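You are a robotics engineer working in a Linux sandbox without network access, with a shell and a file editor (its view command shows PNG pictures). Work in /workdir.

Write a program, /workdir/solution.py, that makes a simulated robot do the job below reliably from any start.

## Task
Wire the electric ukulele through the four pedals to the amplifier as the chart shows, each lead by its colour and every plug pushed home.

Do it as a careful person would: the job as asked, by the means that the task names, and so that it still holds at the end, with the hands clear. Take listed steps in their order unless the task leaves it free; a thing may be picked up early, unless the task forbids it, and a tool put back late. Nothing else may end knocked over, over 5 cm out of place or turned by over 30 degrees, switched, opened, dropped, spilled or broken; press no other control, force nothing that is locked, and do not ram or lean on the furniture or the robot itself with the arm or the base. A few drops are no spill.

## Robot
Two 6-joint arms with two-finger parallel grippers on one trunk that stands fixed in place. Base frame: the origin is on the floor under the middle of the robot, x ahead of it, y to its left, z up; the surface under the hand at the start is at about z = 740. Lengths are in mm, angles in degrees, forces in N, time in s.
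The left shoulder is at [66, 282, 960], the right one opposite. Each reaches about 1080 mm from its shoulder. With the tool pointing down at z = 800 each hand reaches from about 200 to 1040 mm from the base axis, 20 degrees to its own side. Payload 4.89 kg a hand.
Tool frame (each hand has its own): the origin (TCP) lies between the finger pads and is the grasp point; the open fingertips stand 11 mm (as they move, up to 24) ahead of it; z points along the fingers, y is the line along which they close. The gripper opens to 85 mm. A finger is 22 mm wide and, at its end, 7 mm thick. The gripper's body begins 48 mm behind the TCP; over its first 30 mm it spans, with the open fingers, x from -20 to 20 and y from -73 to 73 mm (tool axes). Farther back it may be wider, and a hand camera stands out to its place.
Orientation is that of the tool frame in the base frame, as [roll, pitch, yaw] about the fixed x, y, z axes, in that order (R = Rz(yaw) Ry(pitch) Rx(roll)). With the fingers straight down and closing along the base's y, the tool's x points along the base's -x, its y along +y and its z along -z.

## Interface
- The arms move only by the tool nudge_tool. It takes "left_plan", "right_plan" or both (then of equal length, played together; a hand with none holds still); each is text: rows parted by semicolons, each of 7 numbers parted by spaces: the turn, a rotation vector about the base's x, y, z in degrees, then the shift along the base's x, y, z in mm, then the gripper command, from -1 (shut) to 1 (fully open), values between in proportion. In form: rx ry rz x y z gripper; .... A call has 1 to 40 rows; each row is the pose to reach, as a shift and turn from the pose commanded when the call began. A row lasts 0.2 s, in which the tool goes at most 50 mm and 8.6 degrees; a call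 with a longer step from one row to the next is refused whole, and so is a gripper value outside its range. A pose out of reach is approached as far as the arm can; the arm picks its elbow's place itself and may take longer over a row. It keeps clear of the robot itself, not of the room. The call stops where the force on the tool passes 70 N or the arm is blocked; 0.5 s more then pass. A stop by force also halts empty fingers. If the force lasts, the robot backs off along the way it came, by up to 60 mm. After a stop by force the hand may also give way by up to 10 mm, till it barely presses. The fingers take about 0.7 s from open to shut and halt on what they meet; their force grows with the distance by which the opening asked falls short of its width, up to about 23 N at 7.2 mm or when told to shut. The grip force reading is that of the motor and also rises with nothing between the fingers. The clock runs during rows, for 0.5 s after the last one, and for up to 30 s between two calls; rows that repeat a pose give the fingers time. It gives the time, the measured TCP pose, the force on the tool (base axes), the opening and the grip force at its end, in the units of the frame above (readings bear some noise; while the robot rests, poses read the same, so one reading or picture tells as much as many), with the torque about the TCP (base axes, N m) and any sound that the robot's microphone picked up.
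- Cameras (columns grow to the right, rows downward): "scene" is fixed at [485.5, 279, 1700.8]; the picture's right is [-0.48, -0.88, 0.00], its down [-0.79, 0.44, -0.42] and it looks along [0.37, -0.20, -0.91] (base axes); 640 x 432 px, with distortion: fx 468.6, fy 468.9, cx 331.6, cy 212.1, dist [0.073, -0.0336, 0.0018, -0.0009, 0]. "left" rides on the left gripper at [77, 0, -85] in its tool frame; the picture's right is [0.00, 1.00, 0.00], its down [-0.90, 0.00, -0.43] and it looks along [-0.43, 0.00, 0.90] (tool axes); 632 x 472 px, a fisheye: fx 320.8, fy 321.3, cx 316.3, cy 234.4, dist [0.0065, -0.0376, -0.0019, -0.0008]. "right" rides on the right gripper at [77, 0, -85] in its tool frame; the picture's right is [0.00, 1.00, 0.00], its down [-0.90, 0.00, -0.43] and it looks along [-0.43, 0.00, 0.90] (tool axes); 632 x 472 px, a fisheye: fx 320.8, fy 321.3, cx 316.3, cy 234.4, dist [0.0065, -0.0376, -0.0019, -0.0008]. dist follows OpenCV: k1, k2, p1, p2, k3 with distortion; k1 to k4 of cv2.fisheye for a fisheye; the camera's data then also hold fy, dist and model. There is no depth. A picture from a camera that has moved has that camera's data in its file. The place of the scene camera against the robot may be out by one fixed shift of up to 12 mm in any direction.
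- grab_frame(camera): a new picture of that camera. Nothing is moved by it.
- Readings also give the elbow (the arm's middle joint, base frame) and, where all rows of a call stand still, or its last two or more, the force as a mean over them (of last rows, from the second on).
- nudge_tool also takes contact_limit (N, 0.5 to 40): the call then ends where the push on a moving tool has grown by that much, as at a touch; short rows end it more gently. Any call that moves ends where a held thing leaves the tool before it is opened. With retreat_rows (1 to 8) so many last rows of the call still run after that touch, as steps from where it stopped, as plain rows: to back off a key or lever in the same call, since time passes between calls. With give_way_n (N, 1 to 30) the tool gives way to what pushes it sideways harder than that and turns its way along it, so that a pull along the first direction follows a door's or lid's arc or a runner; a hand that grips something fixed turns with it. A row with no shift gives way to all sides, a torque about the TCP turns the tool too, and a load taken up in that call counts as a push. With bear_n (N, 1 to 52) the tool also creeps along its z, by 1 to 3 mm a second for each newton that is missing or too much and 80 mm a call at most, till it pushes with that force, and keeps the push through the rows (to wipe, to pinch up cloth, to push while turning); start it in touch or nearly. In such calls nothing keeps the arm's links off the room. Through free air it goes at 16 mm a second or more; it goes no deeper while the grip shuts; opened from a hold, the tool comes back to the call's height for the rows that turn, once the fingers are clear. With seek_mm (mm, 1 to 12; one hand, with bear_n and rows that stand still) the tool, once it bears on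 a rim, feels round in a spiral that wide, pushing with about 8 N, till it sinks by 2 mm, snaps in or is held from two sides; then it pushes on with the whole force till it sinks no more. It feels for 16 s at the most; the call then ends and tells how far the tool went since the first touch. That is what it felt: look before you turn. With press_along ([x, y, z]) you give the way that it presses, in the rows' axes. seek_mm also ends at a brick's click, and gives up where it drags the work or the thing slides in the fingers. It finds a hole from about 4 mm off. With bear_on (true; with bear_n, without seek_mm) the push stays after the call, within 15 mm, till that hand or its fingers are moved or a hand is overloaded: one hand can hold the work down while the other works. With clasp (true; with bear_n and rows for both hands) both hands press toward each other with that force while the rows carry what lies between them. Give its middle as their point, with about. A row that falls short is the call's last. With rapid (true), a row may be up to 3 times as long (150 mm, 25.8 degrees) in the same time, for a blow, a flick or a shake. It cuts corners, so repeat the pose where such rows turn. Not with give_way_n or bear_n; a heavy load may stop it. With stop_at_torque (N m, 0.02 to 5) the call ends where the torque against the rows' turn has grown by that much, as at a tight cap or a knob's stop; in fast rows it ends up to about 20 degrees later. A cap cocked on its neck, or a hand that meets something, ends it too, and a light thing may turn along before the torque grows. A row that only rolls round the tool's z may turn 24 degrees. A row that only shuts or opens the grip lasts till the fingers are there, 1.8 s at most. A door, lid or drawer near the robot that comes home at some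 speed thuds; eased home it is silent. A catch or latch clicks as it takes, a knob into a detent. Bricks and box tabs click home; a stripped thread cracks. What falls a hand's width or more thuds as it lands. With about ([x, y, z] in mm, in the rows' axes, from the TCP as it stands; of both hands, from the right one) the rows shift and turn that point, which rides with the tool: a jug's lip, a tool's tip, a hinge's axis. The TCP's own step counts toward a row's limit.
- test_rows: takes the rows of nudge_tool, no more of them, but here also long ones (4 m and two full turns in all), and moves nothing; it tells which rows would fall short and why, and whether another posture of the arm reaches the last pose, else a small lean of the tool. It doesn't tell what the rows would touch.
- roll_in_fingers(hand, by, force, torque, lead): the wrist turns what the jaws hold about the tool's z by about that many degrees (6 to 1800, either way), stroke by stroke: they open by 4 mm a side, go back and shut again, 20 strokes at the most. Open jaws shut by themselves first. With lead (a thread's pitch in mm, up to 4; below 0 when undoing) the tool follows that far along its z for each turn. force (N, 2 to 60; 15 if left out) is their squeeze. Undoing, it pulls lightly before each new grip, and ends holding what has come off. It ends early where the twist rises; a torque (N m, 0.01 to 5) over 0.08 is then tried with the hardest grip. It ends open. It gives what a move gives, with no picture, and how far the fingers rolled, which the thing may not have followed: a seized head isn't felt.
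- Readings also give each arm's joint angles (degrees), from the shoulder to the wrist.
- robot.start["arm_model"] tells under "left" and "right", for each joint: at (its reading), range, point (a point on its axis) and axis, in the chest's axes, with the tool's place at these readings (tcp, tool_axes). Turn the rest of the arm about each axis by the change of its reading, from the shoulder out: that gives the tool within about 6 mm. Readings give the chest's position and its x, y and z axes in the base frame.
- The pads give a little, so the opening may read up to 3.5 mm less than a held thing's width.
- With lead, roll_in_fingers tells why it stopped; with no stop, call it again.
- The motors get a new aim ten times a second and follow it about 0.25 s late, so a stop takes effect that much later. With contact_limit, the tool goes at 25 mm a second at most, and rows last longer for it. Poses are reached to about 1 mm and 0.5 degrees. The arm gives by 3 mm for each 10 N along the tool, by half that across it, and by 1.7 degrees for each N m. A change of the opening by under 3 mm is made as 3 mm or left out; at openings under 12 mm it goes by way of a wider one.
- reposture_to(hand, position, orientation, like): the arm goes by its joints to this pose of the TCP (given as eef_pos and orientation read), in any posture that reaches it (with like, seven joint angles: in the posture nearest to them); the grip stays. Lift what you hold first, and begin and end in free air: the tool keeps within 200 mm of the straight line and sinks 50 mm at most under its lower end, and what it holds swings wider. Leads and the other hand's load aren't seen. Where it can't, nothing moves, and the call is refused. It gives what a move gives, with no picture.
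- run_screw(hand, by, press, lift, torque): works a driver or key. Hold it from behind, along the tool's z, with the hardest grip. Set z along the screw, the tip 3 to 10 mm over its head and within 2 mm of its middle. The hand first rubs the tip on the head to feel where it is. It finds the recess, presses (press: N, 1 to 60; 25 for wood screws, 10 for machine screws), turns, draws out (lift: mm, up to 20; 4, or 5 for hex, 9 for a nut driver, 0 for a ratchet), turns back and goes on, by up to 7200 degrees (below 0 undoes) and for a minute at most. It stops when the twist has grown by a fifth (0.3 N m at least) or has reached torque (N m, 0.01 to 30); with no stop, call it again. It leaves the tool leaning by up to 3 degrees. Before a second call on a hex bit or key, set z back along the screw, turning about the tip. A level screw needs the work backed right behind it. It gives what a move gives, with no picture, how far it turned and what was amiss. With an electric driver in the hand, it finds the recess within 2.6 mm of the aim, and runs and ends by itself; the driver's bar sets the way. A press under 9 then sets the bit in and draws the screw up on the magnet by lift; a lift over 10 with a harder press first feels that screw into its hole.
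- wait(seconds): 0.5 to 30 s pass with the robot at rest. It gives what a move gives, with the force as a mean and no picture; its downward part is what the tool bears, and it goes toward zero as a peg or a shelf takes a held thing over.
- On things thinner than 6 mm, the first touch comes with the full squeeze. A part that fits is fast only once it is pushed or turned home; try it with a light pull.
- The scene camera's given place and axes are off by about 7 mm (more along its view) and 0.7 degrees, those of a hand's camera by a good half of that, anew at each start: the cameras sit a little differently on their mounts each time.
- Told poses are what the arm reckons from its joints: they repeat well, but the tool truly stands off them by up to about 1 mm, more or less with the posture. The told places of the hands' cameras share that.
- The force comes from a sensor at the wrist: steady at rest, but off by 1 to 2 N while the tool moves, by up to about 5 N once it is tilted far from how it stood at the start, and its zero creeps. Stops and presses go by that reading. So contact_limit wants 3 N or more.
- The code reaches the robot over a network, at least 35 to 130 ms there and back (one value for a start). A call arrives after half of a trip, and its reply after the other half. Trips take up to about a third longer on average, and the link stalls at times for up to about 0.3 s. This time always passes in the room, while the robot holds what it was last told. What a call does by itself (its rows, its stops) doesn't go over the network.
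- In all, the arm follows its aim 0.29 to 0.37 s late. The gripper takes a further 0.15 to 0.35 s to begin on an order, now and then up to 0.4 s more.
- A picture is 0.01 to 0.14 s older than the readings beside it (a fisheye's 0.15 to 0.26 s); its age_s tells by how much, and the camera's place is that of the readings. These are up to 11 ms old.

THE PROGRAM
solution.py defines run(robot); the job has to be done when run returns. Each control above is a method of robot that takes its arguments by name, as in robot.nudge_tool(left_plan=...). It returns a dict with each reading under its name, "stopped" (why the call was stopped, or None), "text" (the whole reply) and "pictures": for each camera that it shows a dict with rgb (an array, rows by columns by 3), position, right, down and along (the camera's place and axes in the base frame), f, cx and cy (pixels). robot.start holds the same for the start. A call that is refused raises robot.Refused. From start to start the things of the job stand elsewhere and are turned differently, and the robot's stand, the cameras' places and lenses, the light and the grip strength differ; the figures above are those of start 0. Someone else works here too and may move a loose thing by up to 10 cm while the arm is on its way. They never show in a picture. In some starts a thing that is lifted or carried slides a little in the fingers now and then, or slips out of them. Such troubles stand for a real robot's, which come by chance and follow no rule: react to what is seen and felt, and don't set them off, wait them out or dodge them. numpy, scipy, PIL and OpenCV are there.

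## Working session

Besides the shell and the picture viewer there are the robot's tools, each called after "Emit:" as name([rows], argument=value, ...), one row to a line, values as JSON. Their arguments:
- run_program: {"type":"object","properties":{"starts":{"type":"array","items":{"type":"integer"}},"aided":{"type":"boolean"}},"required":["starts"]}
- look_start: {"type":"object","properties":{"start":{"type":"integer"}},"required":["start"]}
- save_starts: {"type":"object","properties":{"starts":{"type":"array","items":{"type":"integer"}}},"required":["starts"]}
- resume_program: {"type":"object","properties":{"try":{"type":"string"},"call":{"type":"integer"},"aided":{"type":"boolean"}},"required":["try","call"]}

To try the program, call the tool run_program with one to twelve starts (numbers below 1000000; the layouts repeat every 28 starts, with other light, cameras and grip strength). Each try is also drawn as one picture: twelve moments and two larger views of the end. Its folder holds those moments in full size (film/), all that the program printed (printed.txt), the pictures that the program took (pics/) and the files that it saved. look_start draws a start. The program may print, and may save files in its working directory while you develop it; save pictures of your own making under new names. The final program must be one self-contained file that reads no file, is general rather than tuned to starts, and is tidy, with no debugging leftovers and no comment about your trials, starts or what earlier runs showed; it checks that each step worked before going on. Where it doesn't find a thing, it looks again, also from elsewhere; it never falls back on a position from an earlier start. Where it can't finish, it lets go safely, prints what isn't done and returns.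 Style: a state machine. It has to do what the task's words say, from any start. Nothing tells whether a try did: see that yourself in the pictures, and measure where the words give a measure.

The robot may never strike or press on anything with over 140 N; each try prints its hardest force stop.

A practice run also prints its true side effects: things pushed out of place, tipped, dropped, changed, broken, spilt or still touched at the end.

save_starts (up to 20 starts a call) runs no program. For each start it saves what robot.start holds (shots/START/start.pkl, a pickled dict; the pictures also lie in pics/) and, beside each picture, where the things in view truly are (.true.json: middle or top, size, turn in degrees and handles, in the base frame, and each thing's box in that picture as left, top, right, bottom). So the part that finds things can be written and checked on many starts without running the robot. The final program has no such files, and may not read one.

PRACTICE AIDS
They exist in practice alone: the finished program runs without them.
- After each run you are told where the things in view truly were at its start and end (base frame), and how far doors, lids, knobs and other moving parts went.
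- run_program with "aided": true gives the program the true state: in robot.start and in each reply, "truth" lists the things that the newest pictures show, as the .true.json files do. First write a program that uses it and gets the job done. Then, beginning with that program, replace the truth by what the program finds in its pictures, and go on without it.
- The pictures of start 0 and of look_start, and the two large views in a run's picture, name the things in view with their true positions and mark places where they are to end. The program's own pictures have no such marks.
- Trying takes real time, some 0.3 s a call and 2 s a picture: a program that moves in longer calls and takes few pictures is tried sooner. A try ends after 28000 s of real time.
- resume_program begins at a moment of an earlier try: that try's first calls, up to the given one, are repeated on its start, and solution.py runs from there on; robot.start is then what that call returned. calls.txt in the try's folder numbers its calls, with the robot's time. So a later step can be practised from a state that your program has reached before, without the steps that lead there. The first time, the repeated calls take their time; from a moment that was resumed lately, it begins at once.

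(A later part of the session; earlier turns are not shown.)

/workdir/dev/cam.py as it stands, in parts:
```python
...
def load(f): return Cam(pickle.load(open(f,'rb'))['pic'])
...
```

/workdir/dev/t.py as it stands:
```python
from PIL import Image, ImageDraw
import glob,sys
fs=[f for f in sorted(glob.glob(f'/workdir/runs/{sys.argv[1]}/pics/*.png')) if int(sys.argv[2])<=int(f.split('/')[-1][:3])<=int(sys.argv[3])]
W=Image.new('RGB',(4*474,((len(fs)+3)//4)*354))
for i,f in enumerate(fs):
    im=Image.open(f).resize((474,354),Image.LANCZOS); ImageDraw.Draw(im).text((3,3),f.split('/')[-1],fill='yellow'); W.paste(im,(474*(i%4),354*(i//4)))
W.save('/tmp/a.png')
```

View /tmp/a.png

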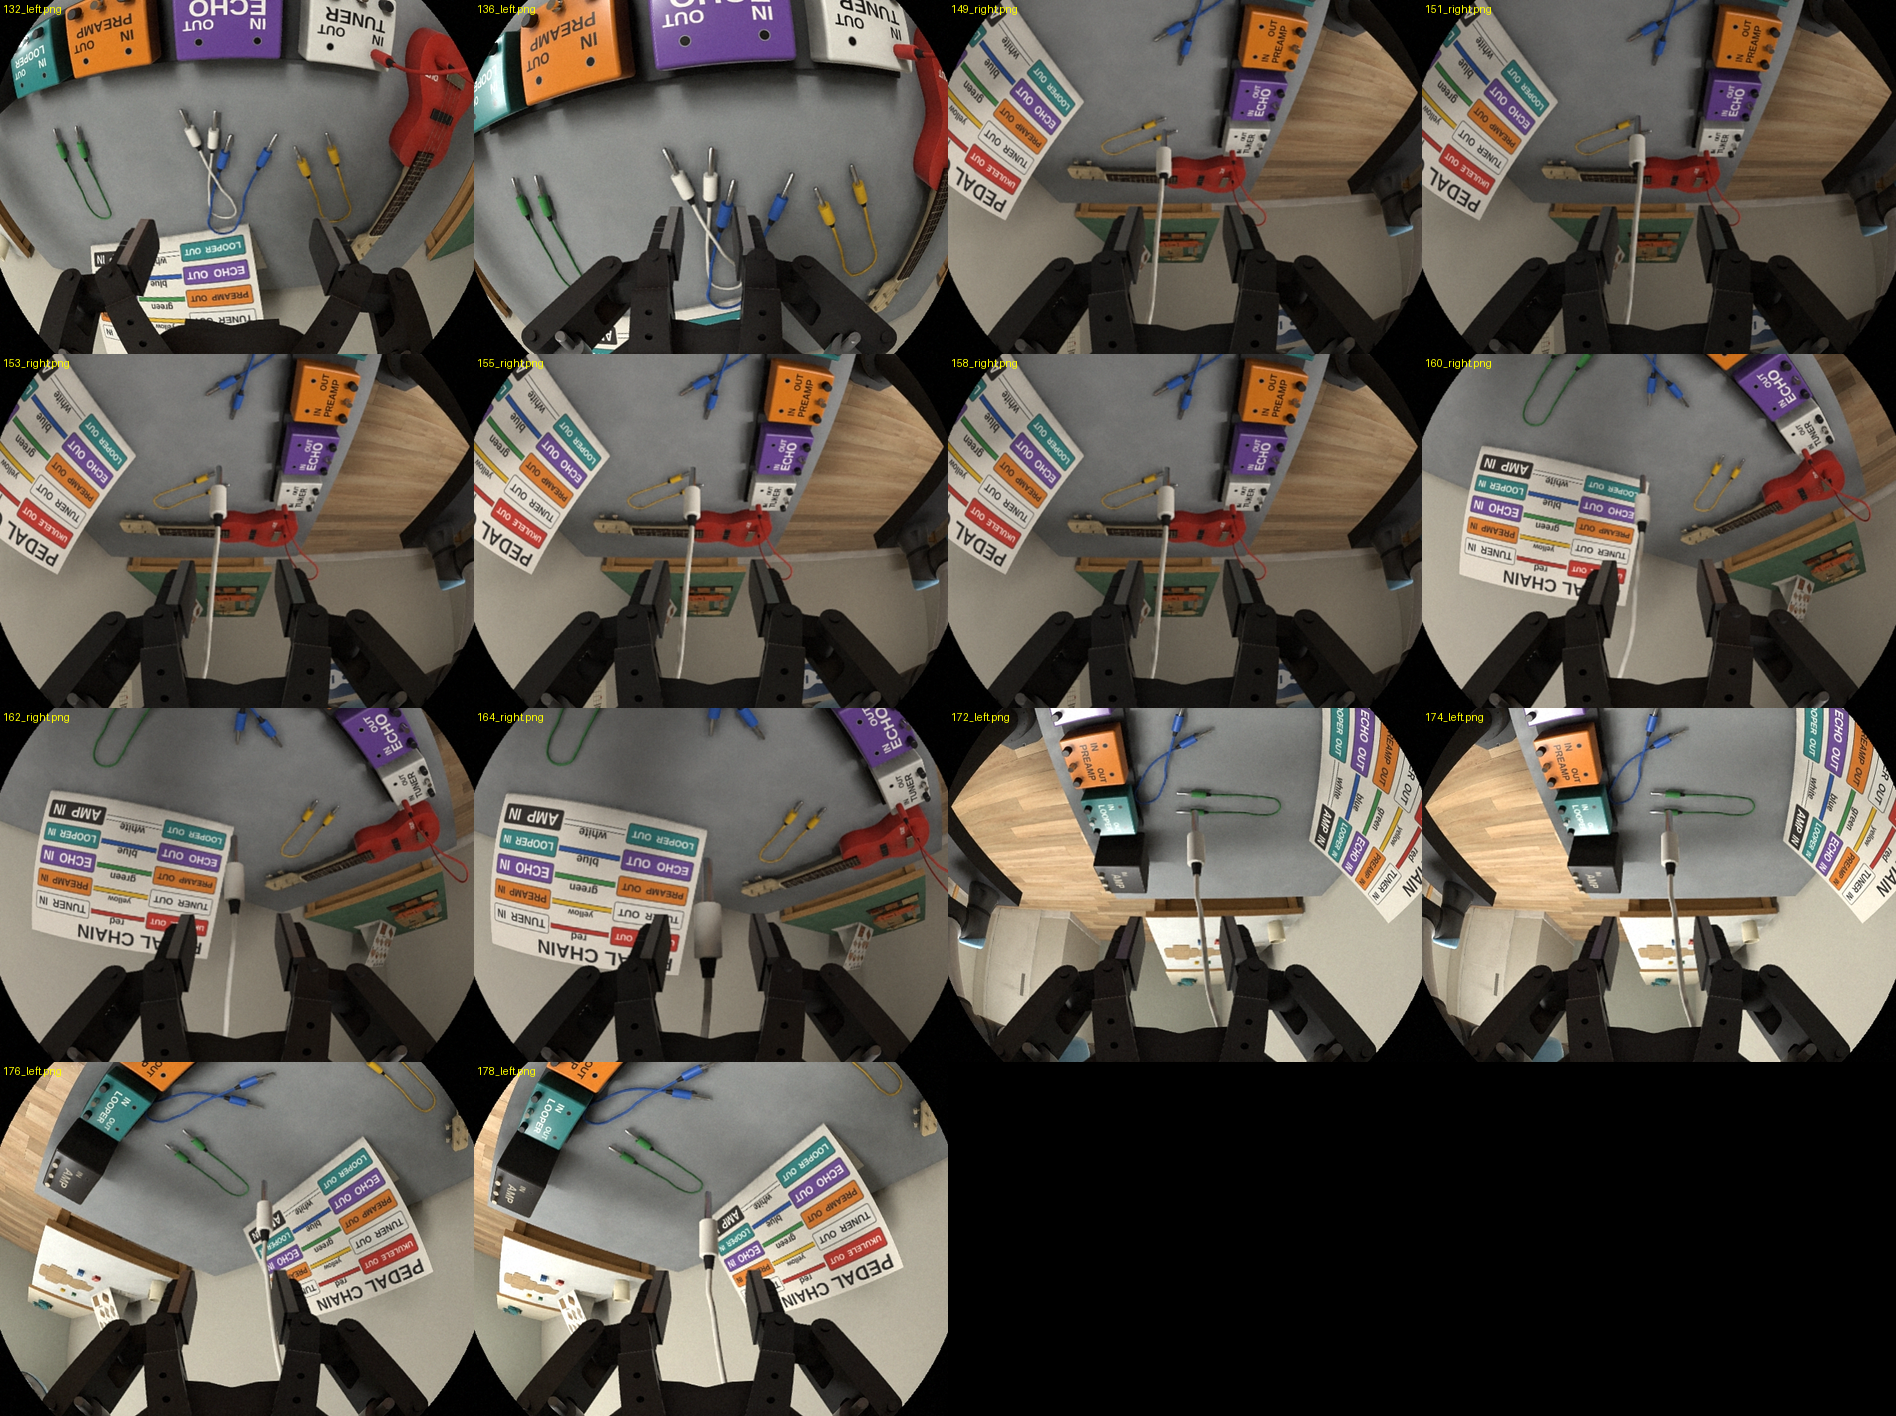

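Emit:
run_program(starts=[1400,1430,1459,1489,1518,1547,1576,1606,1635,1664,1694,1724])

```text
start 1400: the program ran to its end; ended at 1200 s after 387 calls; force stops 0; side effects: none; picture: runs/049_start1400/film.png
truly, at the start (base frame, mm): red lead middle [943.0, -7.0, 744.0]; red plug middle [836.0, 40.0, 747.0], turned -103.0 degrees; red plug middle [825.0, -8.0, 747.0], turned -99.0 degrees; yellow lead middle [1018.0, 212.0, 744.0]; yellow plug middle [908.0, 214.0, 747.0], turned -91.0 degrees; yellow plug middle [907.0, 164.0, 747.0], turned -91.0 degrees; green lead middle [937.0, -42.0, 744.0]; green plug middle [821.0, -58.0, 747.0], turned -69.0 degrees; green plug middle [837.0, -105.0, 747.0], turned -71.0 degrees; blue lead middle [920.0, 232.0, 743.0]; blue plug middle [800.0, 229.0, 747.0], turned -60.0 degrees; blue plug middle [825.0, 186.0, 747.0], turned -60.0 degrees; white lead middle [922.0, 97.0, 743.0]; white plug middle [811.0, 136.0, 747.0], turned -97.0 degrees; white plug middle [805.0, 86.0, 747.0], turned -97.0 degrees; practice amplifier middle [729.0, -255.0, 795.0], turned -81.0 degrees
truly, at the end (base frame, mm): red lead middle [688.0, 386.0, 894.0]; red plug middle [714.0, 442.0, 782.0], turned 18.0 degrees; red plug middle [713.0, 333.0, 796.0], turned -121.0 degrees; yellow lead middle [740.0, 185.0, 881.0]; yellow plug middle [713.0, 277.0, 796.0], turned -73.0 degrees; yellow plug middle [713.0, 73.0, 796.0], turned -2.0 degrees; green lead middle [753.0, 105.0, 882.0]; green plug middle [713.0, 203.0, 796.0], turned 164.0 degrees; green plug middle [713.0, 17.0, 796.0], turned -76.0 degrees; blue lead middle [675.0, 45.0, 859.0]; blue plug middle [713.0, 147.0, 796.0], turned -46.0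 degrees; blue plug middle [713.0, -57.0, 796.0], turned -82.0 degrees; white lead middle [702.0, -157.0, 920.0]; white plug middle [713.0, -113.0, 796.0], turned 16.0 degrees; white plug middle [757.0, -216.0, 844.0], turned -121.0 degrees; practice amplifier middle [729.0, -255.0, 795.0], turned -81.0 degrees
All leads are wired.

start 1430: the program ran to its end; ended at 1192 s after 379 calls; force stops 0; side effects: none; picture: runs/049_start1430/film.png
truly, at the start (base frame, mm): red lead middle [960.0, -104.0, 743.0]; red plug middle [851.0, -59.0, 747.0], turned -100.0 degrees; red plug middle [843.0, -109.0, 747.0], turned -100.0 degrees; yellow lead middle [915.0, 164.0, 743.0]; yellow plug middle [829.0, 244.0, 747.0], turned -121.0 degrees; yellow plug middle [804.0, 201.0, 747.0], turned -121.0 degrees; green lead middle [926.0, -227.0, 743.0]; green plug middle [824.0, -167.0, 747.0], turned -108.0 degrees; green plug middle [809.0, -215.0, 747.0], turned -108.0 degrees; blue lead middle [971.0, 63.0, 744.0]; blue plug middle [866.0, 124.0, 747.0], turned -113.0 degrees; blue plug middle [860.0, 82.0, 747.0], turned -110.0 degrees; white lead middle [927.0, 14.0, 745.0]; white plug middle [812.0, 36.0, 747.0], turned -90.0 degrees; white plug middle [812.0, -14.0, 747.0], turned -89.0 degrees; practice amplifier middle [685.0, -359.0, 795.0], turned -104.0 degrees
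truly, at the end (base frame, mm): red lead middle [732.0, 292.0, 898.0]; red plug middle [772.0, 330.0, 782.0], turned -72.0 degrees; red plug middle [713.0, 233.0, 796.0], turned 161.0 degrees; yellow lead middle [674.0, 73.0, 853.0]; yellow plug middle [713.0, 177.0, 796.0], turned 52.0 degrees; yellow plug middle [713.0, -27.0, 797.0], turned -124.0 degrees; green lead middle [686.0, 17.0, 887.0]; green plug middle [713.0, 103.0, 796.0], turned -1.0 degrees; green plug middle [713.0, -83.0, 796.0], turned 111.0 degrees; blue lead middle [756.0, -48.0, 868.0]; blue plug middle [713.0, 47.0, 796.0], turned -142.0 degrees; blue plug middle [713.0, -157.0, 796.0], turned -2.0 degrees; white lead middle [671.0, -268.0, 901.0]; white plug middle [713.0, -213.0, 796.0], turned 40.0 degrees; white plug middle [725.0, -334.0, 844.0], turned -113.0 degrees; practice amplifier middle [685.0, -359.0, 795.0], turned -104.0 degrees
All leads are wired.

start 1459: the program ran to its end; ended at 1155 s after 363 calls; force stops 0; side effects: none; picture: runs/049_start1459/film.png
truly, at the start (base frame, mm): red lead middle [974.0, 7.0, 743.0]; red plug middle [866.0, 40.0, 747.0], turned -98.0 degrees; red plug middle [858.0, -10.0, 747.0], turned -98.0 degrees; yellow lead middle [945.0, 390.0, 743.0]; yellow plug middle [832.0, 360.0, 747.0], turned -63.0 degrees; yellow plug middle [855.0, 315.0, 747.0], turned -63.0 degrees; green lead middle [977.0, -111.0, 743.0]; green plug middle [869.0, -62.0, 747.0], turned -102.0 degrees; green plug middle [859.0, -112.0, 747.0], turned -102.0 degrees; blue lead middle [937.0, 230.0, 743.0]; blue plug middle [820.0, 239.0, 747.0], turned -82.0 degrees; blue plug middle [827.0, 190.0, 747.0], turned -82.0 degrees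; white lead middle [937.0, 116.0, 743.0]; white plug middle [823.0, 145.0, 747.0], turned -92.0 degrees; white plug middle [821.0, 95.0, 747.0], turned -92.0 degrees; practice amplifier middle [691.0, -248.0, 795.0], turned -86.0 degrees
truly, at the end (base frame, mm): red lead middle [685.0, 383.0, 893.0]; red plug middle [710.0, 437.0, 782.0], turned 27.0 degrees; red plug middle [713.0, 333.0, 796.0], turned -122.0 degrees; yellow lead middle [744.0, 185.0, 873.0]; yellow plug middle [713.0, 73.0, 796.0], turned -130.0 degrees; yellow plug middle [713.0, 277.0, 796.0], turned 66.0 degrees; green lead middle [686.0, 118.0, 887.0]; green plug middle [713.0, 203.0, 796.0], turned -7.0 degrees; green plug middle [713.0, 17.0, 796.0], turned 109.0 degrees; blue lead middle [671.0, 46.0, 843.0]; blue plug middle [713.0, 147.0, 796.0], turned 11.0 degrees; blue plug middle [713.0, -57.0, 796.0], turned -158.0 degrees; white lead middle [680.0, -149.0, 916.0]; white plug middle [713.0, -113.0, 796.0], turned 32.0 degrees; white plug middle [721.0, -212.0, 844.0], turned -137.0 degrees; practice amplifier middle [691.0, -248.0, 795.0], turned -86.0 degrees
All leads are wired.

start 1489: the program ran to its end; ended at 1188 s after 381 calls; force stops 0; side effects: none; picture: runs/049_start1489/film.png
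truly, at the start (base frame, mm): red lead middle [928.0, -65.0, 744.0]; red plug middle [809.0, -65.0, 747.0], turned -78.0 degrees; red plug middle [822.0, -113.0, 747.0], turned -76.0 degrees; yellow lead middle [999.0, 240.0, 743.0]; yellow plug middle [881.0, 236.0, 747.0], turned -76.0 degrees; yellow plug middle [893.0, 187.0, 747.0], turned -76.0 degrees; green lead middle [923.0, -175.0, 743.0]; green plug middle [806.0, -165.0, 747.0], turned -83.0 degrees; green plug middle [812.0, -215.0, 747.0], turned -83.0 degrees; blue lead middle [944.0, 86.0, 743.0]; blue plug middle [838.0, 138.0, 747.0], turned -103.0 degrees; blue plug middle [827.0, 89.0, 747.0], turned -103.0 degrees; white lead middle [945.0, -19.0, 744.0]; white plug middle [839.0, 36.0, 747.0], turned -105.0 degrees; white plug middle [828.0, -14.0, 747.0], turned -105.0 degrees; practice amplifier middle [743.0, -357.0, 795.0], turned -80.0 degrees
truly, at the end (base frame, mm): red lead middle [678.0, 286.0, 896.0]; red plug middle [688.0, 335.0, 782.0], turned -54.0 degrees; red plug middle [713.0, 233.0, 796.0], turned 153.0 degrees; yellow lead middle [676.0, 71.0, 853.0]; yellow plug middle [713.0, 177.0, 796.0], turned 60.0 degrees; yellow plug middle [713.0, -27.0, 796.0], turned -137.0 degrees; green lead middle [688.0, 16.0, 890.0]; green plug middle [713.0, 103.0, 796.0], turned -12.0 degrees; green plug middle [713.0, -83.0, 796.0], turned 116.0 degrees; blue lead middle [674.0, -54.0, 841.0]; blue plug middle [713.0, 47.0, 796.0], turned 22.0 degrees; blue plug middle [713.0, -157.0, 796.0], turned -166.0 degrees; white lead middle [712.0, -260.0, 922.0]; white plug middle [713.0, -213.0, 796.0], turned 18.0 degrees; white plug middle [770.0, -318.0, 844.0], turned -119.0 degrees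; practice amplifier middle [743.0, -357.0, 795.0], turned -80.0 degrees
All leads are wired.

start 1518: the program ran to its end; ended at 1167 s after 362 calls; force stops 0; side effects: none; picture: runs/049_start1518/film.png
truly, at the start (base frame, mm): red lead middle [949.0, -163.0, 745.0]; red plug middle [832.0, -173.0, 747.0], turned -75.0 degrees; red plug middle [845.0, -220.0, 747.0], turned -69.0 degrees; yellow lead middle [927.0, 127.0, 743.0]; yellow plug middle [810.0, 137.0, 747.0], turned -82.0 degrees; yellow plug middle [816.0, 87.0, 747.0], turned -82.0 degrees; green lead middle [913.0, -298.0, 743.0]; green plug middle [799.0, -267.0, 747.0], turned -93.0 degrees; green plug middle [796.0, -317.0, 747.0], turned -93.0 degrees; blue lead middle [920.0, 2.0, 743.0]; blue plug middle [809.0, 43.0, 747.0], turned -98.0 degrees; blue plug middle [803.0, -7.0, 747.0], turned -98.0 degrees; white lead middle [909.0, -157.0, 743.0]; white plug middle [826.0, -75.0, 747.0], turned -118.0 degrees; white plug middle [798.0, -117.0, 747.0], turned -123.0 degrees; practice amplifier middle [743.0, -440.0, 795.0], turned -70.0 degrees
truly, at the end (base frame, mm): red lead middle [671.0, 185.0, 895.0]; red plug middle [676.0, 237.0, 782.0], turned -52.0 degrees; red plug middle [713.0, 133.0, 796.0], turned 147.0 degrees; yellow lead middle [744.0, -15.0, 872.0]; yellow plug middle [713.0, -127.0, 796.0], turned -128.0 degrees; yellow plug middle [713.0, 77.0, 796.0], turned 66.0 degrees; green lead middle [687.0, -83.0, 888.0]; green plug middle [713.0, 3.0, 796.0], turned -11.0 degrees; green plug middle [713.0, -183.0, 796.0], turned 117.0 degrees; blue lead middle [671.0, -155.0, 843.0]; blue plug middle [713.0, -53.0, 796.0], turned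 22.0 degrees; blue plug middle [713.0, -257.0, 796.0], turned -167.0 degrees; white lead middle [722.0, -330.0, 924.0]; white plug middle [713.0, -313.0, 796.0], turned -56.0 degrees; white plug middle [762.0, -396.0, 844.0], turned 164.0 degrees; practice amplifier middle [743.0, -440.0, 795.0], turned -70.0 degrees
All leads are wired.

start 1547: the program ran to its end; ended at 1154 s after 366 calls; force stops 0; side effects: none; picture: runs/049_start1547/film.png
truly, at the start (base frame, mm): red lead middle [957.0, -107.0, 743.0]; red plug middle [842.0, -79.0, 747.0], turned -91.0 degrees; red plug middle [841.0, -129.0, 747.0], turned -91.0 degrees; yellow lead middle [959.0, 286.0, 743.0]; yellow plug middle [846.0, 251.0, 747.0], turned -60.0 degrees; yellow plug middle [871.0, 207.0, 747.0], turned -60.0 degrees; green lead middle [954.0, -242.0, 743.0]; green plug middle [847.0, -193.0, 747.0], turned -102.0 degrees; green plug middle [836.0, -242.0, 747.0], turned -102.0 degrees; blue lead middle [950.0, 138.0, 743.0]; blue plug middle [833.0, 127.0, 747.0], turned -72.0 degrees; blue plug middle [848.0, 80.0, 747.0], turned -72.0 degrees; white lead middle [945.0, -2.0, 743.0]; white plug middle [830.0, 25.0, 747.0], turned -91.0 degrees; white plug middle [830.0, -26.0, 747.0], turned -91.0 degrees; practice amplifier middle [740.0, -359.0, 795.0], turned -70.0 degrees
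truly, at the end (base frame, mm): red lead middle [701.0, 296.0, 898.0]; red plug middle [725.0, 345.0, 782.0], turned -56.0 degrees; red plug middle [713.0, 233.0, 796.0], turned 160.0 degrees; yellow lead middle [676.0, 71.0, 853.0]; yellow plug middle [713.0, 177.0, 796.0], turned 61.0 degrees; yellow plug middle [713.0, -27.0, 796.0], turned -139.0 degrees; green lead middle [688.0, 17.0, 889.0]; green plug middle [713.0, 103.0, 796.0], turned -16.0 degrees; green plug middle [713.0, -83.0, 796.0], turned 123.0 degrees; blue lead middle [674.0, -54.0, 839.0]; blue plug middle [713.0, 47.0, 796.0], turned 23.0 degrees; blue plug middle [713.0, -157.0, 796.0], turned -168.0 degrees; white lead middle [715.0, -243.0, 922.0]; white plug middle [713.0, -213.0, 796.0], turned -53.0 degrees; white plug middle [759.0, -315.0, 844.0], turned 156.0 degrees; practice amplifier middle [740.0, -359.0, 795.0], turned -70.0 degrees
All leads are wired.

start 1576: the program ran to its end; ended at 1163 s after 367 calls; force stops 0; side effects: none; picture: runs/049_start1576/film.png
truly, at the start (base frame, mm): red lead middle [956.0, -198.0, 743.0]; red plug middle [848.0, -151.0, 747.0], turned -101.0 degrees; red plug middle [838.0, -200.0, 747.0], turned -101.0 degrees; yellow lead middle [959.0, 162.0, 743.0]; yellow plug middle [844.0, 141.0, 747.0], turned -68.0 degrees; yellow plug middle [863.0, 95.0, 747.0], turned -68.0 degrees; green lead middle [915.0, -285.0, 743.0]; green plug middle [798.0, -278.0, 747.0], turned -81.0 degrees; green plug middle [805.0, -327.0, 747.0], turned -81.0 degrees; blue lead middle [937.0, 10.0, 743.0]; blue plug middle [824.0, 41.0, 747.0], turned -93.0 degrees; blue plug middle [821.0, -9.0, 747.0], turned -93.0 degrees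; white lead middle [958.0, -72.0, 743.0]; white plug middle [841.0, -55.0, 747.0], turned -86.0 degrees; white plug middle [844.0, -105.0, 747.0], turned -86.0 degrees; practice amplifier middle [672.0, -460.0, 795.0], turned -92.0 degrees
truly, at the end (base frame, mm): red lead middle [672.0, 183.0, 894.0]; red plug middle [686.0, 229.0, 782.0], turned -52.0 degrees; red plug middle [713.0, 133.0, 796.0], turned 157.0 degrees; yellow lead middle [744.0, -15.0, 872.0]; yellow plug middle [713.0, -127.0, 796.0], turned -128.0 degrees; yellow plug middle [713.0, 77.0, 796.0], turned 66.0 degrees; green lead middle [688.0, -83.0, 889.0]; green plug middle [713.0, 3.0, 796.0], turned -8.0 degrees; green plug middle [713.0, -183.0, 796.0], turned 112.0 degrees; blue lead middle [674.0, -154.0, 840.0]; blue plug middle [713.0, -53.0, 796.0], turned 23.0 degrees; blue plug middle [713.0, -257.0, 796.0], turned -168.0 degrees; white lead middle [689.0, -344.0, 919.0]; white plug middle [713.0, -313.0, 796.0], turned -52.0 degrees; white plug middle [706.0, -427.0, 844.0], turned 157.0 degrees; practice amplifier middle [672.0, -460.0, 795.0], turned -92.0 degrees
All leads are wired.

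start 1606: the program ran to its end; ended at 1149 s after 363 calls; force stops 0; side effects: none; picture: runs/049_start1606/film.png
truly, at the start (base frame, mm): red lead middle [972.0, -52.0, 743.0]; red plug middle [855.0, -66.0, 747.0], turned -74.0 degrees; red plug middle [872.0, -114.0, 747.0], turned -69.0 degrees; yellow lead middle [1009.0, 247.0, 743.0]; yellow plug middle [893.0, 234.0, 747.0], turned -71.0 degrees; yellow plug middle [909.0, 186.0, 747.0], turned -71.0 degrees; green lead middle [1006.0, -163.0, 743.0]; green plug middle [889.0, -172.0, 747.0], turned -74.0 degrees; green plug middle [903.0, -220.0, 747.0], turned -74.0 degrees; blue lead middle [1009.0, 126.0, 743.0]; blue plug middle [892.0, 126.0, 747.0], turned -77.0 degrees; blue plug middle [903.0, 77.0, 747.0], turned -77.0 degrees; white lead middle [965.0, 22.0, 743.0]; white plug middle [848.0, 39.0, 747.0], turned -89.0 degrees; white plug middle [852.0, -11.0, 747.0], turned -83.0 degrees; practice amplifier middle [773.0, -356.0, 795.0], turned -75.0 degrees
truly, at the end (base frame, mm): red lead middle [757.0, 296.0, 899.0]; red plug middle [778.0, 344.0, 782.0], turned -56.0 degrees; red plug middle [763.0, 233.0, 796.0], turned 150.0 degrees; yellow lead middle [726.0, 71.0, 854.0]; yellow plug middle [763.0, 177.0, 796.0], turned 57.0 degrees; yellow plug middle [763.0, -27.0, 796.0], turned -135.0 degrees; green lead middle [740.0, 16.0, 890.0]; green plug middle [763.0, 103.0, 796.0], turned -12.0 degrees; green plug middle [763.0, -83.0, 796.0], turned 115.0 degrees; blue lead middle [725.0, -54.0, 839.0]; blue plug middle [763.0, 47.0, 796.0], turned 21.0 degrees; blue plug middle [763.0, -157.0, 796.0], turned -164.0 degrees; white lead middle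 [751.0, -252.0, 923.0]; white plug middle [763.0, -213.0, 796.0], turned 24.0 degrees; white plug middle [796.0, -315.0, 844.0], turned -125.0 degrees; practice amplifier middle [773.0, -356.0, 795.0], turned -75.0 degrees
All leads are wired.

start 1635: the program ran to its end; ended at 1158 s after 367 calls; force stops 0; side effects: none; picture: runs/049_start1635/film.png
truly, at the start (base frame, mm): red lead middle [922.0, -143.0, 743.0]; red plug middle [805.0, -123.0, 747.0], turned -87.0 degrees; red plug middle [808.0, -173.0, 747.0], turned -87.0 degrees; yellow lead middle [952.0, 193.0, 743.0]; yellow plug middle [836.0, 215.0, 747.0], turned -88.0 degrees; yellow plug middle [838.0, 165.0, 747.0], turned -88.0 degrees; green lead middle [951.0, -255.0, 743.0]; green plug middle [839.0, -218.0, 747.0], turned -96.0 degrees; green plug middle [833.0, -268.0, 747.0], turned -96.0 degrees; blue lead middle [914.0, 35.0, 743.0]; blue plug middle [818.0, 105.0, 747.0], turned -114.0 degrees; blue plug middle [799.0, 58.0, 747.0], turned -114.0 degrees; white lead middle [970.0, -69.0, 746.0]; white plug middle [855.0, -54.0, 747.0], turned 79.0 degrees; white plug middle [865.0, -102.0, 748.0], turned 114.0 degrees; practice amplifier middle [715.0, -407.0, 795.0], turned -80.0 degrees
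truly, at the end (base frame, mm): red lead middle [691.0, 244.0, 897.0]; red plug middle [709.0, 296.0, 782.0], turned -53.0 degrees; red plug middle [713.0, 183.0, 796.0], turned 155.0 degrees; yellow lead middle [745.0, 36.0, 870.0]; yellow plug middle [713.0, -77.0, 796.0], turned -117.0 degrees; yellow plug middle [713.0, 127.0, 796.0], turned 59.0 degrees; green lead middle [689.0, -33.0, 890.0]; green plug middle [713.0, 53.0, 796.0], turned -17.0 degrees; green plug middle [713.0, -133.0, 796.0], turned 124.0 degrees; blue lead middle [672.0, -104.0, 840.0]; blue plug middle [713.0, -3.0, 796.0], turned 24.0 degrees; blue plug middle [713.0, -207.0, 796.0], turned -167.0 degrees; white lead middle [700.0, -296.0, 920.0]; white plug middle [741.0, -368.0, 844.0], turned -37.0 degrees; white plug middle [713.0, -263.0, 796.0], turned 139.0 degrees; practice amplifier middle [715.0, -407.0, 795.0], turned -80.0 degrees
All leads are wired.

start 1664: the program ran to its end; ended at 1151 s after 366 calls; force stops 0; side effects: none; picture: runs/049_start1664/film.png
truly, at the start (base frame, mm): red lead middle [974.0, -86.0, 743.0]; red plug middle [875.0, -50.0, 747.0], turned -96.0 degrees; red plug middle [870.0, -99.0, 747.0], turned -96.0 degrees; yellow lead middle [947.0, 192.0, 743.0]; yellow plug middle [858.0, 266.0, 747.0], turned -119.0 degrees; yellow plug middle [832.0, 223.0, 747.0], turned -112.0 degrees; green lead middle [955.0, -200.0, 744.0]; green plug middle [853.0, -178.0, 747.0], turned -102.0 degrees; green plug middle [842.0, -227.0, 747.0], turned -102.0 degrees; blue lead middle [921.0, 111.0, 743.0]; blue plug middle [805.0, 126.0, 747.0], turned -81.0 degrees; blue plug middle [807.0, 77.0, 747.0], turned -86.0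 degrees; white lead middle [927.0, 10.0, 743.0]; white plug middle [812.0, 35.0, 747.0], turned -90.0 degrees; white plug middle [812.0, -15.0, 747.0], turned -90.0 degrees; electric ukulele middle [899.0, 418.0, 763.0], turned -175.0 degrees
truly, at the end (base frame, mm): red lead middle [671.0, 296.0, 881.0]; red plug middle [689.0, 349.0, 782.0], turned -79.0 degrees; red plug middle [713.0, 233.0, 796.0], turned 143.0 degrees; yellow lead middle [745.0, 85.0, 872.0]; yellow plug middle [713.0, -27.0, 796.0], turned -130.0 degrees; yellow plug middle [713.0, 177.0, 796.0], turned 67.0 degrees; green lead middle [694.0, 23.0, 895.0]; green plug middle [713.0, 103.0, 796.0], turned -38.0 degrees; green plug middle [713.0, -83.0, 796.0], turned 148.0 degrees; blue lead middle [673.0, -54.0, 842.0]; blue plug middle [713.0, 47.0, 796.0], turned 17.0 degrees; blue plug middle [713.0, -157.0, 796.0], turned -165.0 degrees; white lead middle [676.0, -259.0, 914.0]; white plug middle [713.0, -213.0, 796.0], turned 19.0 degrees; white plug middle [714.0, -333.0, 844.0], turned -124.0 degrees; practice amplifier middle [681.0, -367.0, 795.0], turned -90.0 degrees
All leads are wired.

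start 1694: the program ran to its end; ended at 1156 s after 364 calls; force stops 0; side effects: none; picture: runs/049_start1694/film.png
truly, at the start (base frame, mm): red lead middle [972.0, -36.0, 743.0]; red plug middle [857.0, -11.0, 747.0], turned -92.0 degrees; red plug middle [857.0, -59.0, 747.0], turned -88.0 degrees; yellow lead middle [949.0, 277.0, 743.0]; yellow plug middle [835.0, 305.0, 747.0], turned -92.0 degrees; yellow plug middle [834.0, 255.0, 747.0], turned -92.0 degrees; green lead middle [990.0, -97.0, 744.0]; green plug middle [872.0, -111.0, 747.0], turned -74.0 degrees; green plug middle [889.0, -156.0, 747.0], turned -71.0 degrees; blue lead middle [915.0, 193.0, 743.0]; blue plug middle [798.0, 188.0, 747.0], turned -75.0 degrees; blue plug middle [811.0, 139.0, 747.0], turned -75.0 degrees; white lead middle [917.0, 37.0, 743.0]; white plug middle [806.0, 77.0, 747.0], turned -98.0 degrees; white plug middle [799.0, 28.0, 747.0], turned -98.0 degrees; practice amplifier middle [686.0, -313.0, 795.0], turned -89.0 degrees
truly, at the end (base frame, mm): red lead middle [692.0, 344.0, 898.0]; red plug middle [707.0, 392.0, 782.0], turned -52.0 degrees; red plug middle [713.0, 283.0, 796.0], turned 148.0 degrees; yellow lead middle [744.0, 135.0, 873.0]; yellow plug middle [713.0, 23.0, 796.0], turned -131.0 degrees; yellow plug middle [713.0, 227.0, 796.0], turned 68.0 degrees; green lead middle [689.0, 67.0, 889.0]; green plug middle [713.0, 153.0, 796.0], turned -12.0 degrees; green plug middle [713.0, -33.0, 796.0], turned 112.0 degrees; blue lead middle [671.0, -5.0, 843.0]; blue plug middle [713.0, 97.0, 796.0], turned 19.0 degrees; blue plug middle [713.0, -107.0, 796.0], turned -169.0 degrees; white lead middle [681.0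, -207.0, 916.0]; white plug middle [713.0, -163.0, 796.0], turned 18.0 degrees; white plug middle [719.0, -278.0, 844.0], turned -123.0 degrees; practice amplifier middle [686.0, -313.0, 795.0], turned -89.0 degrees
All leads are wired.

start 1724: the program ran to its end; ended at 1198 s after 378 calls; force stops 0; side effects: none; picture: runs/049_start1724/film.png
truly, at the start (base frame, mm): red lead middle [936.0, -161.0, 743.0]; red plug middle [819.0, -169.0, 747.0], turned -74.0 degrees; red plug middle [832.0, -217.0, 747.0], turned -74.0 degrees; yellow lead middle [997.0, 103.0, 743.0]; yellow plug middle [884.0, 136.0, 747.0], turned -97.0 degrees; yellow plug middle [880.0, 86.0, 747.0], turned -92.0 degrees; green lead middle [995.0, -291.0, 743.0]; green plug middle [881.0, -264.0, 747.0], turned -91.0 degrees; green plug middle [880.0, -314.0, 747.0], turned -91.0 degrees; blue lead middle [933.0, 40.0, 743.0]; blue plug middle [816.0, 34.0, 747.0], turned -75.0 degrees; blue plug middle [829.0, -14.0, 747.0], turned -75.0 degrees; white lead middle [943.0, -65.0, 743.0]; white plug middle [825.0, -70.0, 747.0], turned -75.0 degrees; white plug middle [838.0, -119.0, 747.0], turned -75.0 degrees; practice amplifier middle [691.0, -447.0, 795.0], turned -83.0 degrees
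truly, at the end (base frame, mm): red lead middle [679.0, 192.0, 895.0]; red plug middle [689.0, 247.0, 782.0], turned -52.0 degrees; red plug middle [713.0, 133.0, 796.0], turned 156.0 degrees; yellow lead middle [676.0, -29.0, 854.0]; yellow plug middle [713.0, 77.0, 796.0], turned 64.0 degrees; yellow plug middle [713.0, -127.0, 796.0], turned -135.0 degrees; green lead middle [688.0, -84.0, 889.0]; green plug middle [713.0, 3.0, 796.0], turned -12.0 degrees; green plug middle [713.0, -183.0, 796.0], turned 117.0 degrees; blue lead middle [672.0, -155.0, 840.0]; blue plug middle [713.0, -53.0, 796.0], turned 24.0 degrees; blue plug middle [713.0, -257.0, 796.0], turned -169.0 degrees; white lead middle [695.0, -334.0, 920.0]; white plug middle [713.0, -313.0, 796.0], turned -55.0 degrees; white plug middle [720.0, -410.0, 844.0], turned 160.0 degrees; practice amplifier middle [691.0, -447.0, 795.0], turned -83.0 degrees
All leads are wired.
```

```bash
cd /workdir && cat runs/049_start1430/printed.txt; tail -32 runs/049_start1430/calls.txt | tr '\n' ';'; dev/py t.py 049_start1430 355 380; grep -rhoE "plug middle \[7[16]3.0, [-0-9.]+, 79[0-9]" runs/*/printed.txt | wc -l; grep -n "PIN_LENGTH\b.*=\|BARREL_HALF.*=" src/*.py | head -4; grep -n "def stand_out" -A28 src/40_plugs.py
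```

```text
All leads are wired.
348 1121.9 s nudge_tool;349 1131.0 s nudge_tool;350 1133.8 s nudge_tool;351 1136.8 s nudge_tool;352 1136.8 s grab_frame;353 1138.3 s nudge_tool;354 1138.4 s grab_frame;355 1140.2 s nudge_tool;356 1147.4 s nudge_tool;357 1149.3 s nudge_tool;358 1158.3 s nudge_tool;359 1161.4 s nudge_tool;360 1163.6 s nudge_tool;361 1165.9 s nudge_tool;362 1166.0 s grab_frame;363 1168.1 s nudge_tool;364 1168.1 s grab_frame;365 1170.6 s nudge_tool;366 1170.7 s grab_frame;367 1172.8 s nudge_tool;368 1172.8 s grab_frame;369 1175.7 s nudge_tool;370 1177.9 s nudge_tool;371 1180.2 s nudge_tool;372 1180.3 s grab_frame;373 1182.3 s nudge_tool;374 1182.4 s grab_frame;375 1185.1 s nudge_tool;376 1185.2 s grab_frame;377 1187.2 s nudge_tool;378 1187.3 s grab_frame;379 1191.9 s nudge_tool;0
src/40_plugs.py:4:BARREL_HALF, PIN_LENGTH, BOOT_LENGTH = 14.0, 30.0, 10.0
src/60_job.py:546:            rig.line(hand, rig.aim[hand].shifted((depth - PIN_LENGTH - 16) * Z), pace=1.5, guard=28)
src/60_job.py:589:            self.rig.line(hand, self.rig.aim[hand].shifted((PIN_LENGTH + 15) * Z), pace=3)
200:def stand_out(views, colour, seated, point):
201-    """How far the plug in the socket at a point is seen to stand above its seat; infinite for a bare hole."""
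202-    views = [view for view in views
203-             if norm(view.project(seated.centre) - view.centre) < SIGHT_RADIUS and norm(view.eye.p - point) < 380]
204-    if not views:
205-        return 0.0
206-    heights = np.arange(-4, PIN_LENGTH, 0.5)
207-    scores = PlugFit(views, colour).score(seated.centre + heights[:, None] * Z, np.tile(-Z, (len(heights), 1)), 0.8)
208-    bare = any(score > 0.7 for view in views for _, score in socket_marks(view, point, 3))
209-    dbg('stand_out', colour, heights[scores.argmax()], scores.max().round(2), bare)
210-    if scores.max() > 0.7:
211-        return heights[scores.argmax()]
212-    return np.inf if bare else 0.0
213-
214-
215-def stirred(before, after):
216-    """Whether anything has moved between two pictures from the same place."""
217-    change = cv2.blur(after.rgb / after.rgb.mean() - before.rgb / before.rgb.mean(), (5, 5))
218-    return (np.abs(change).max(axis=-1) > 0.2).sum() > 25
```

View /tmp/a.png

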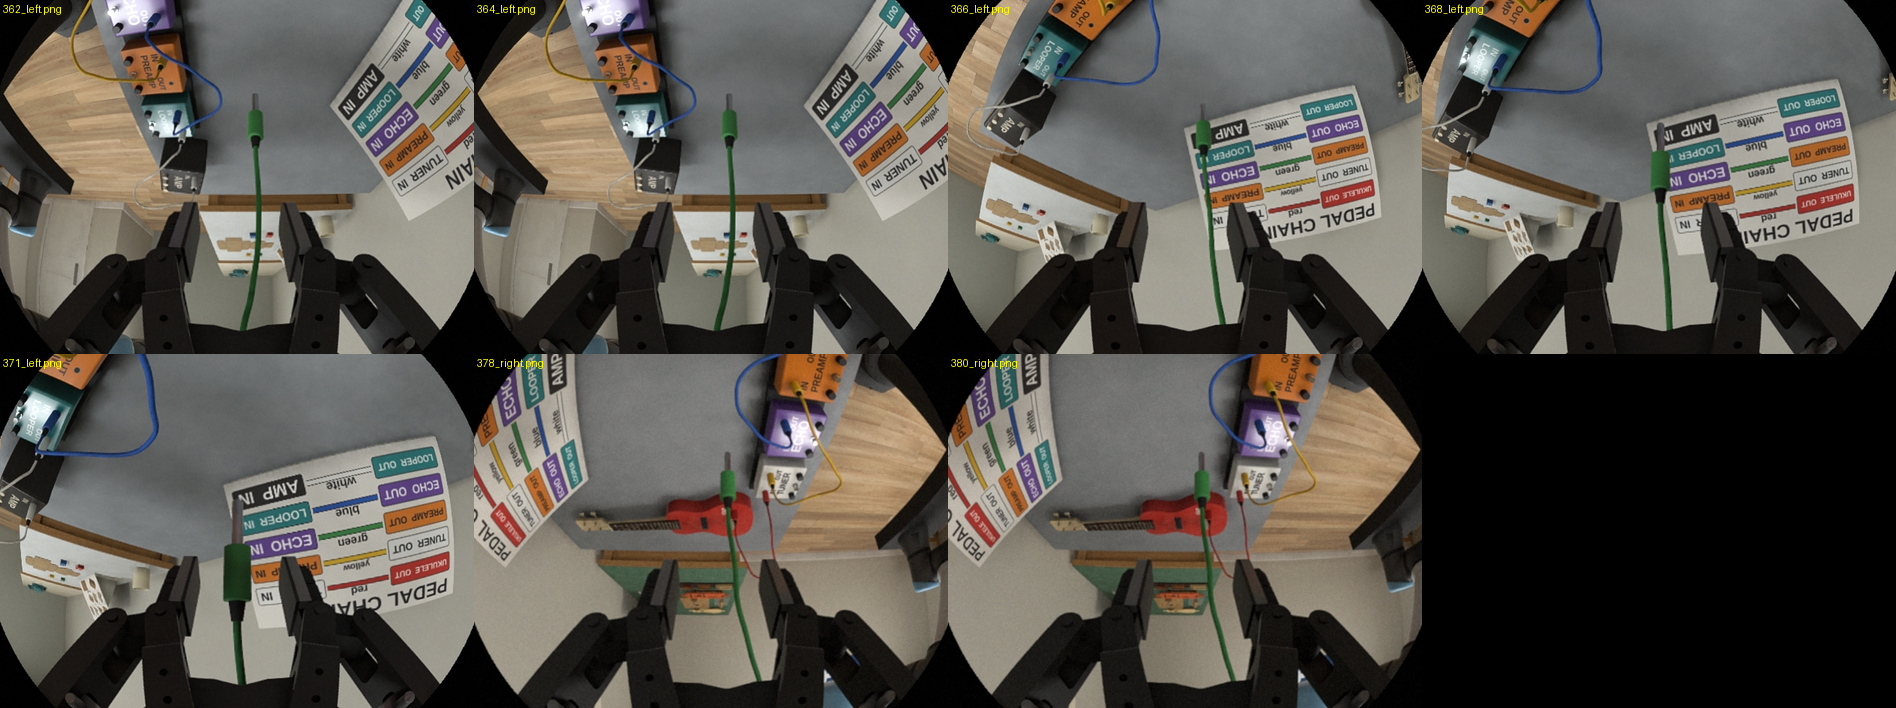

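```bash
cd /workdir && ls runs/049_start1430/pics/*.png | tail -10; cat > dev/t2.py <<'EOF'
from PIL import Image, ImageDraw
import glob,sys,json,numpy as np
fs=sorted(glob.glob('/workdir/runs/049_start1430/pics/*.png'))[-8:]
pts={'y -27':(713,-27,796),'y 177':(713,177,796),'g -83':(713,-83,796),'b 47':(713,47,796)}
tiles=[]
for f in fs:
    c=json.load(open(f[:-3]+'json'))
    R=np.array([c['right'],c['down'],c['along']]); row=[]
    for k,p in pts.items():
        l=R@(np.array(p)-c['position']); r=np.hypot(*l[:2]); a=np.arctan2(r,l[2]); b=a*(1+sum(d*a**(2*i+2) for i,d in enumerate(c['dist'])))
        u,v=c['cx']+c.get('f',c.get('fx'))*l[0]*b/r, c['cy']+c.get('f',c.get('fx'))*l[1]*b/r
        im=Image.open(f).crop((int(u)-28,int(v)-28,int(u)+28,int(v)+28)).resize((224,224),Image.BICUBIC); ImageDraw.Draw(im).text((2,2),k,fill='white'); row.append(im)
    tiles.append(row)
W=Image.new('RGB',(224*8,224*4))
for i,row in enumerate(tiles):
    for j,im in enumerate(row): W.paste(im,(224*i,224*j))
W.save('/tmp/a.png')
EOF
dev/py t2.py
```

```text
runs/049_start1430/pics/400_right.png
runs/049_start1430/pics/402_right.png
runs/049_start1430/pics/411_left.png
runs/049_start1430/pics/413_left.png
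runs/049_start1430/pics/415_left.png
runs/049_start1430/pics/417_left.png
runs/049_start1430/pics/421_right.png
runs/049_start1430/pics/423_right.png
runs/049_start1430/pics/425_right.png
runs/049_start1430/pics/427_right.png
```

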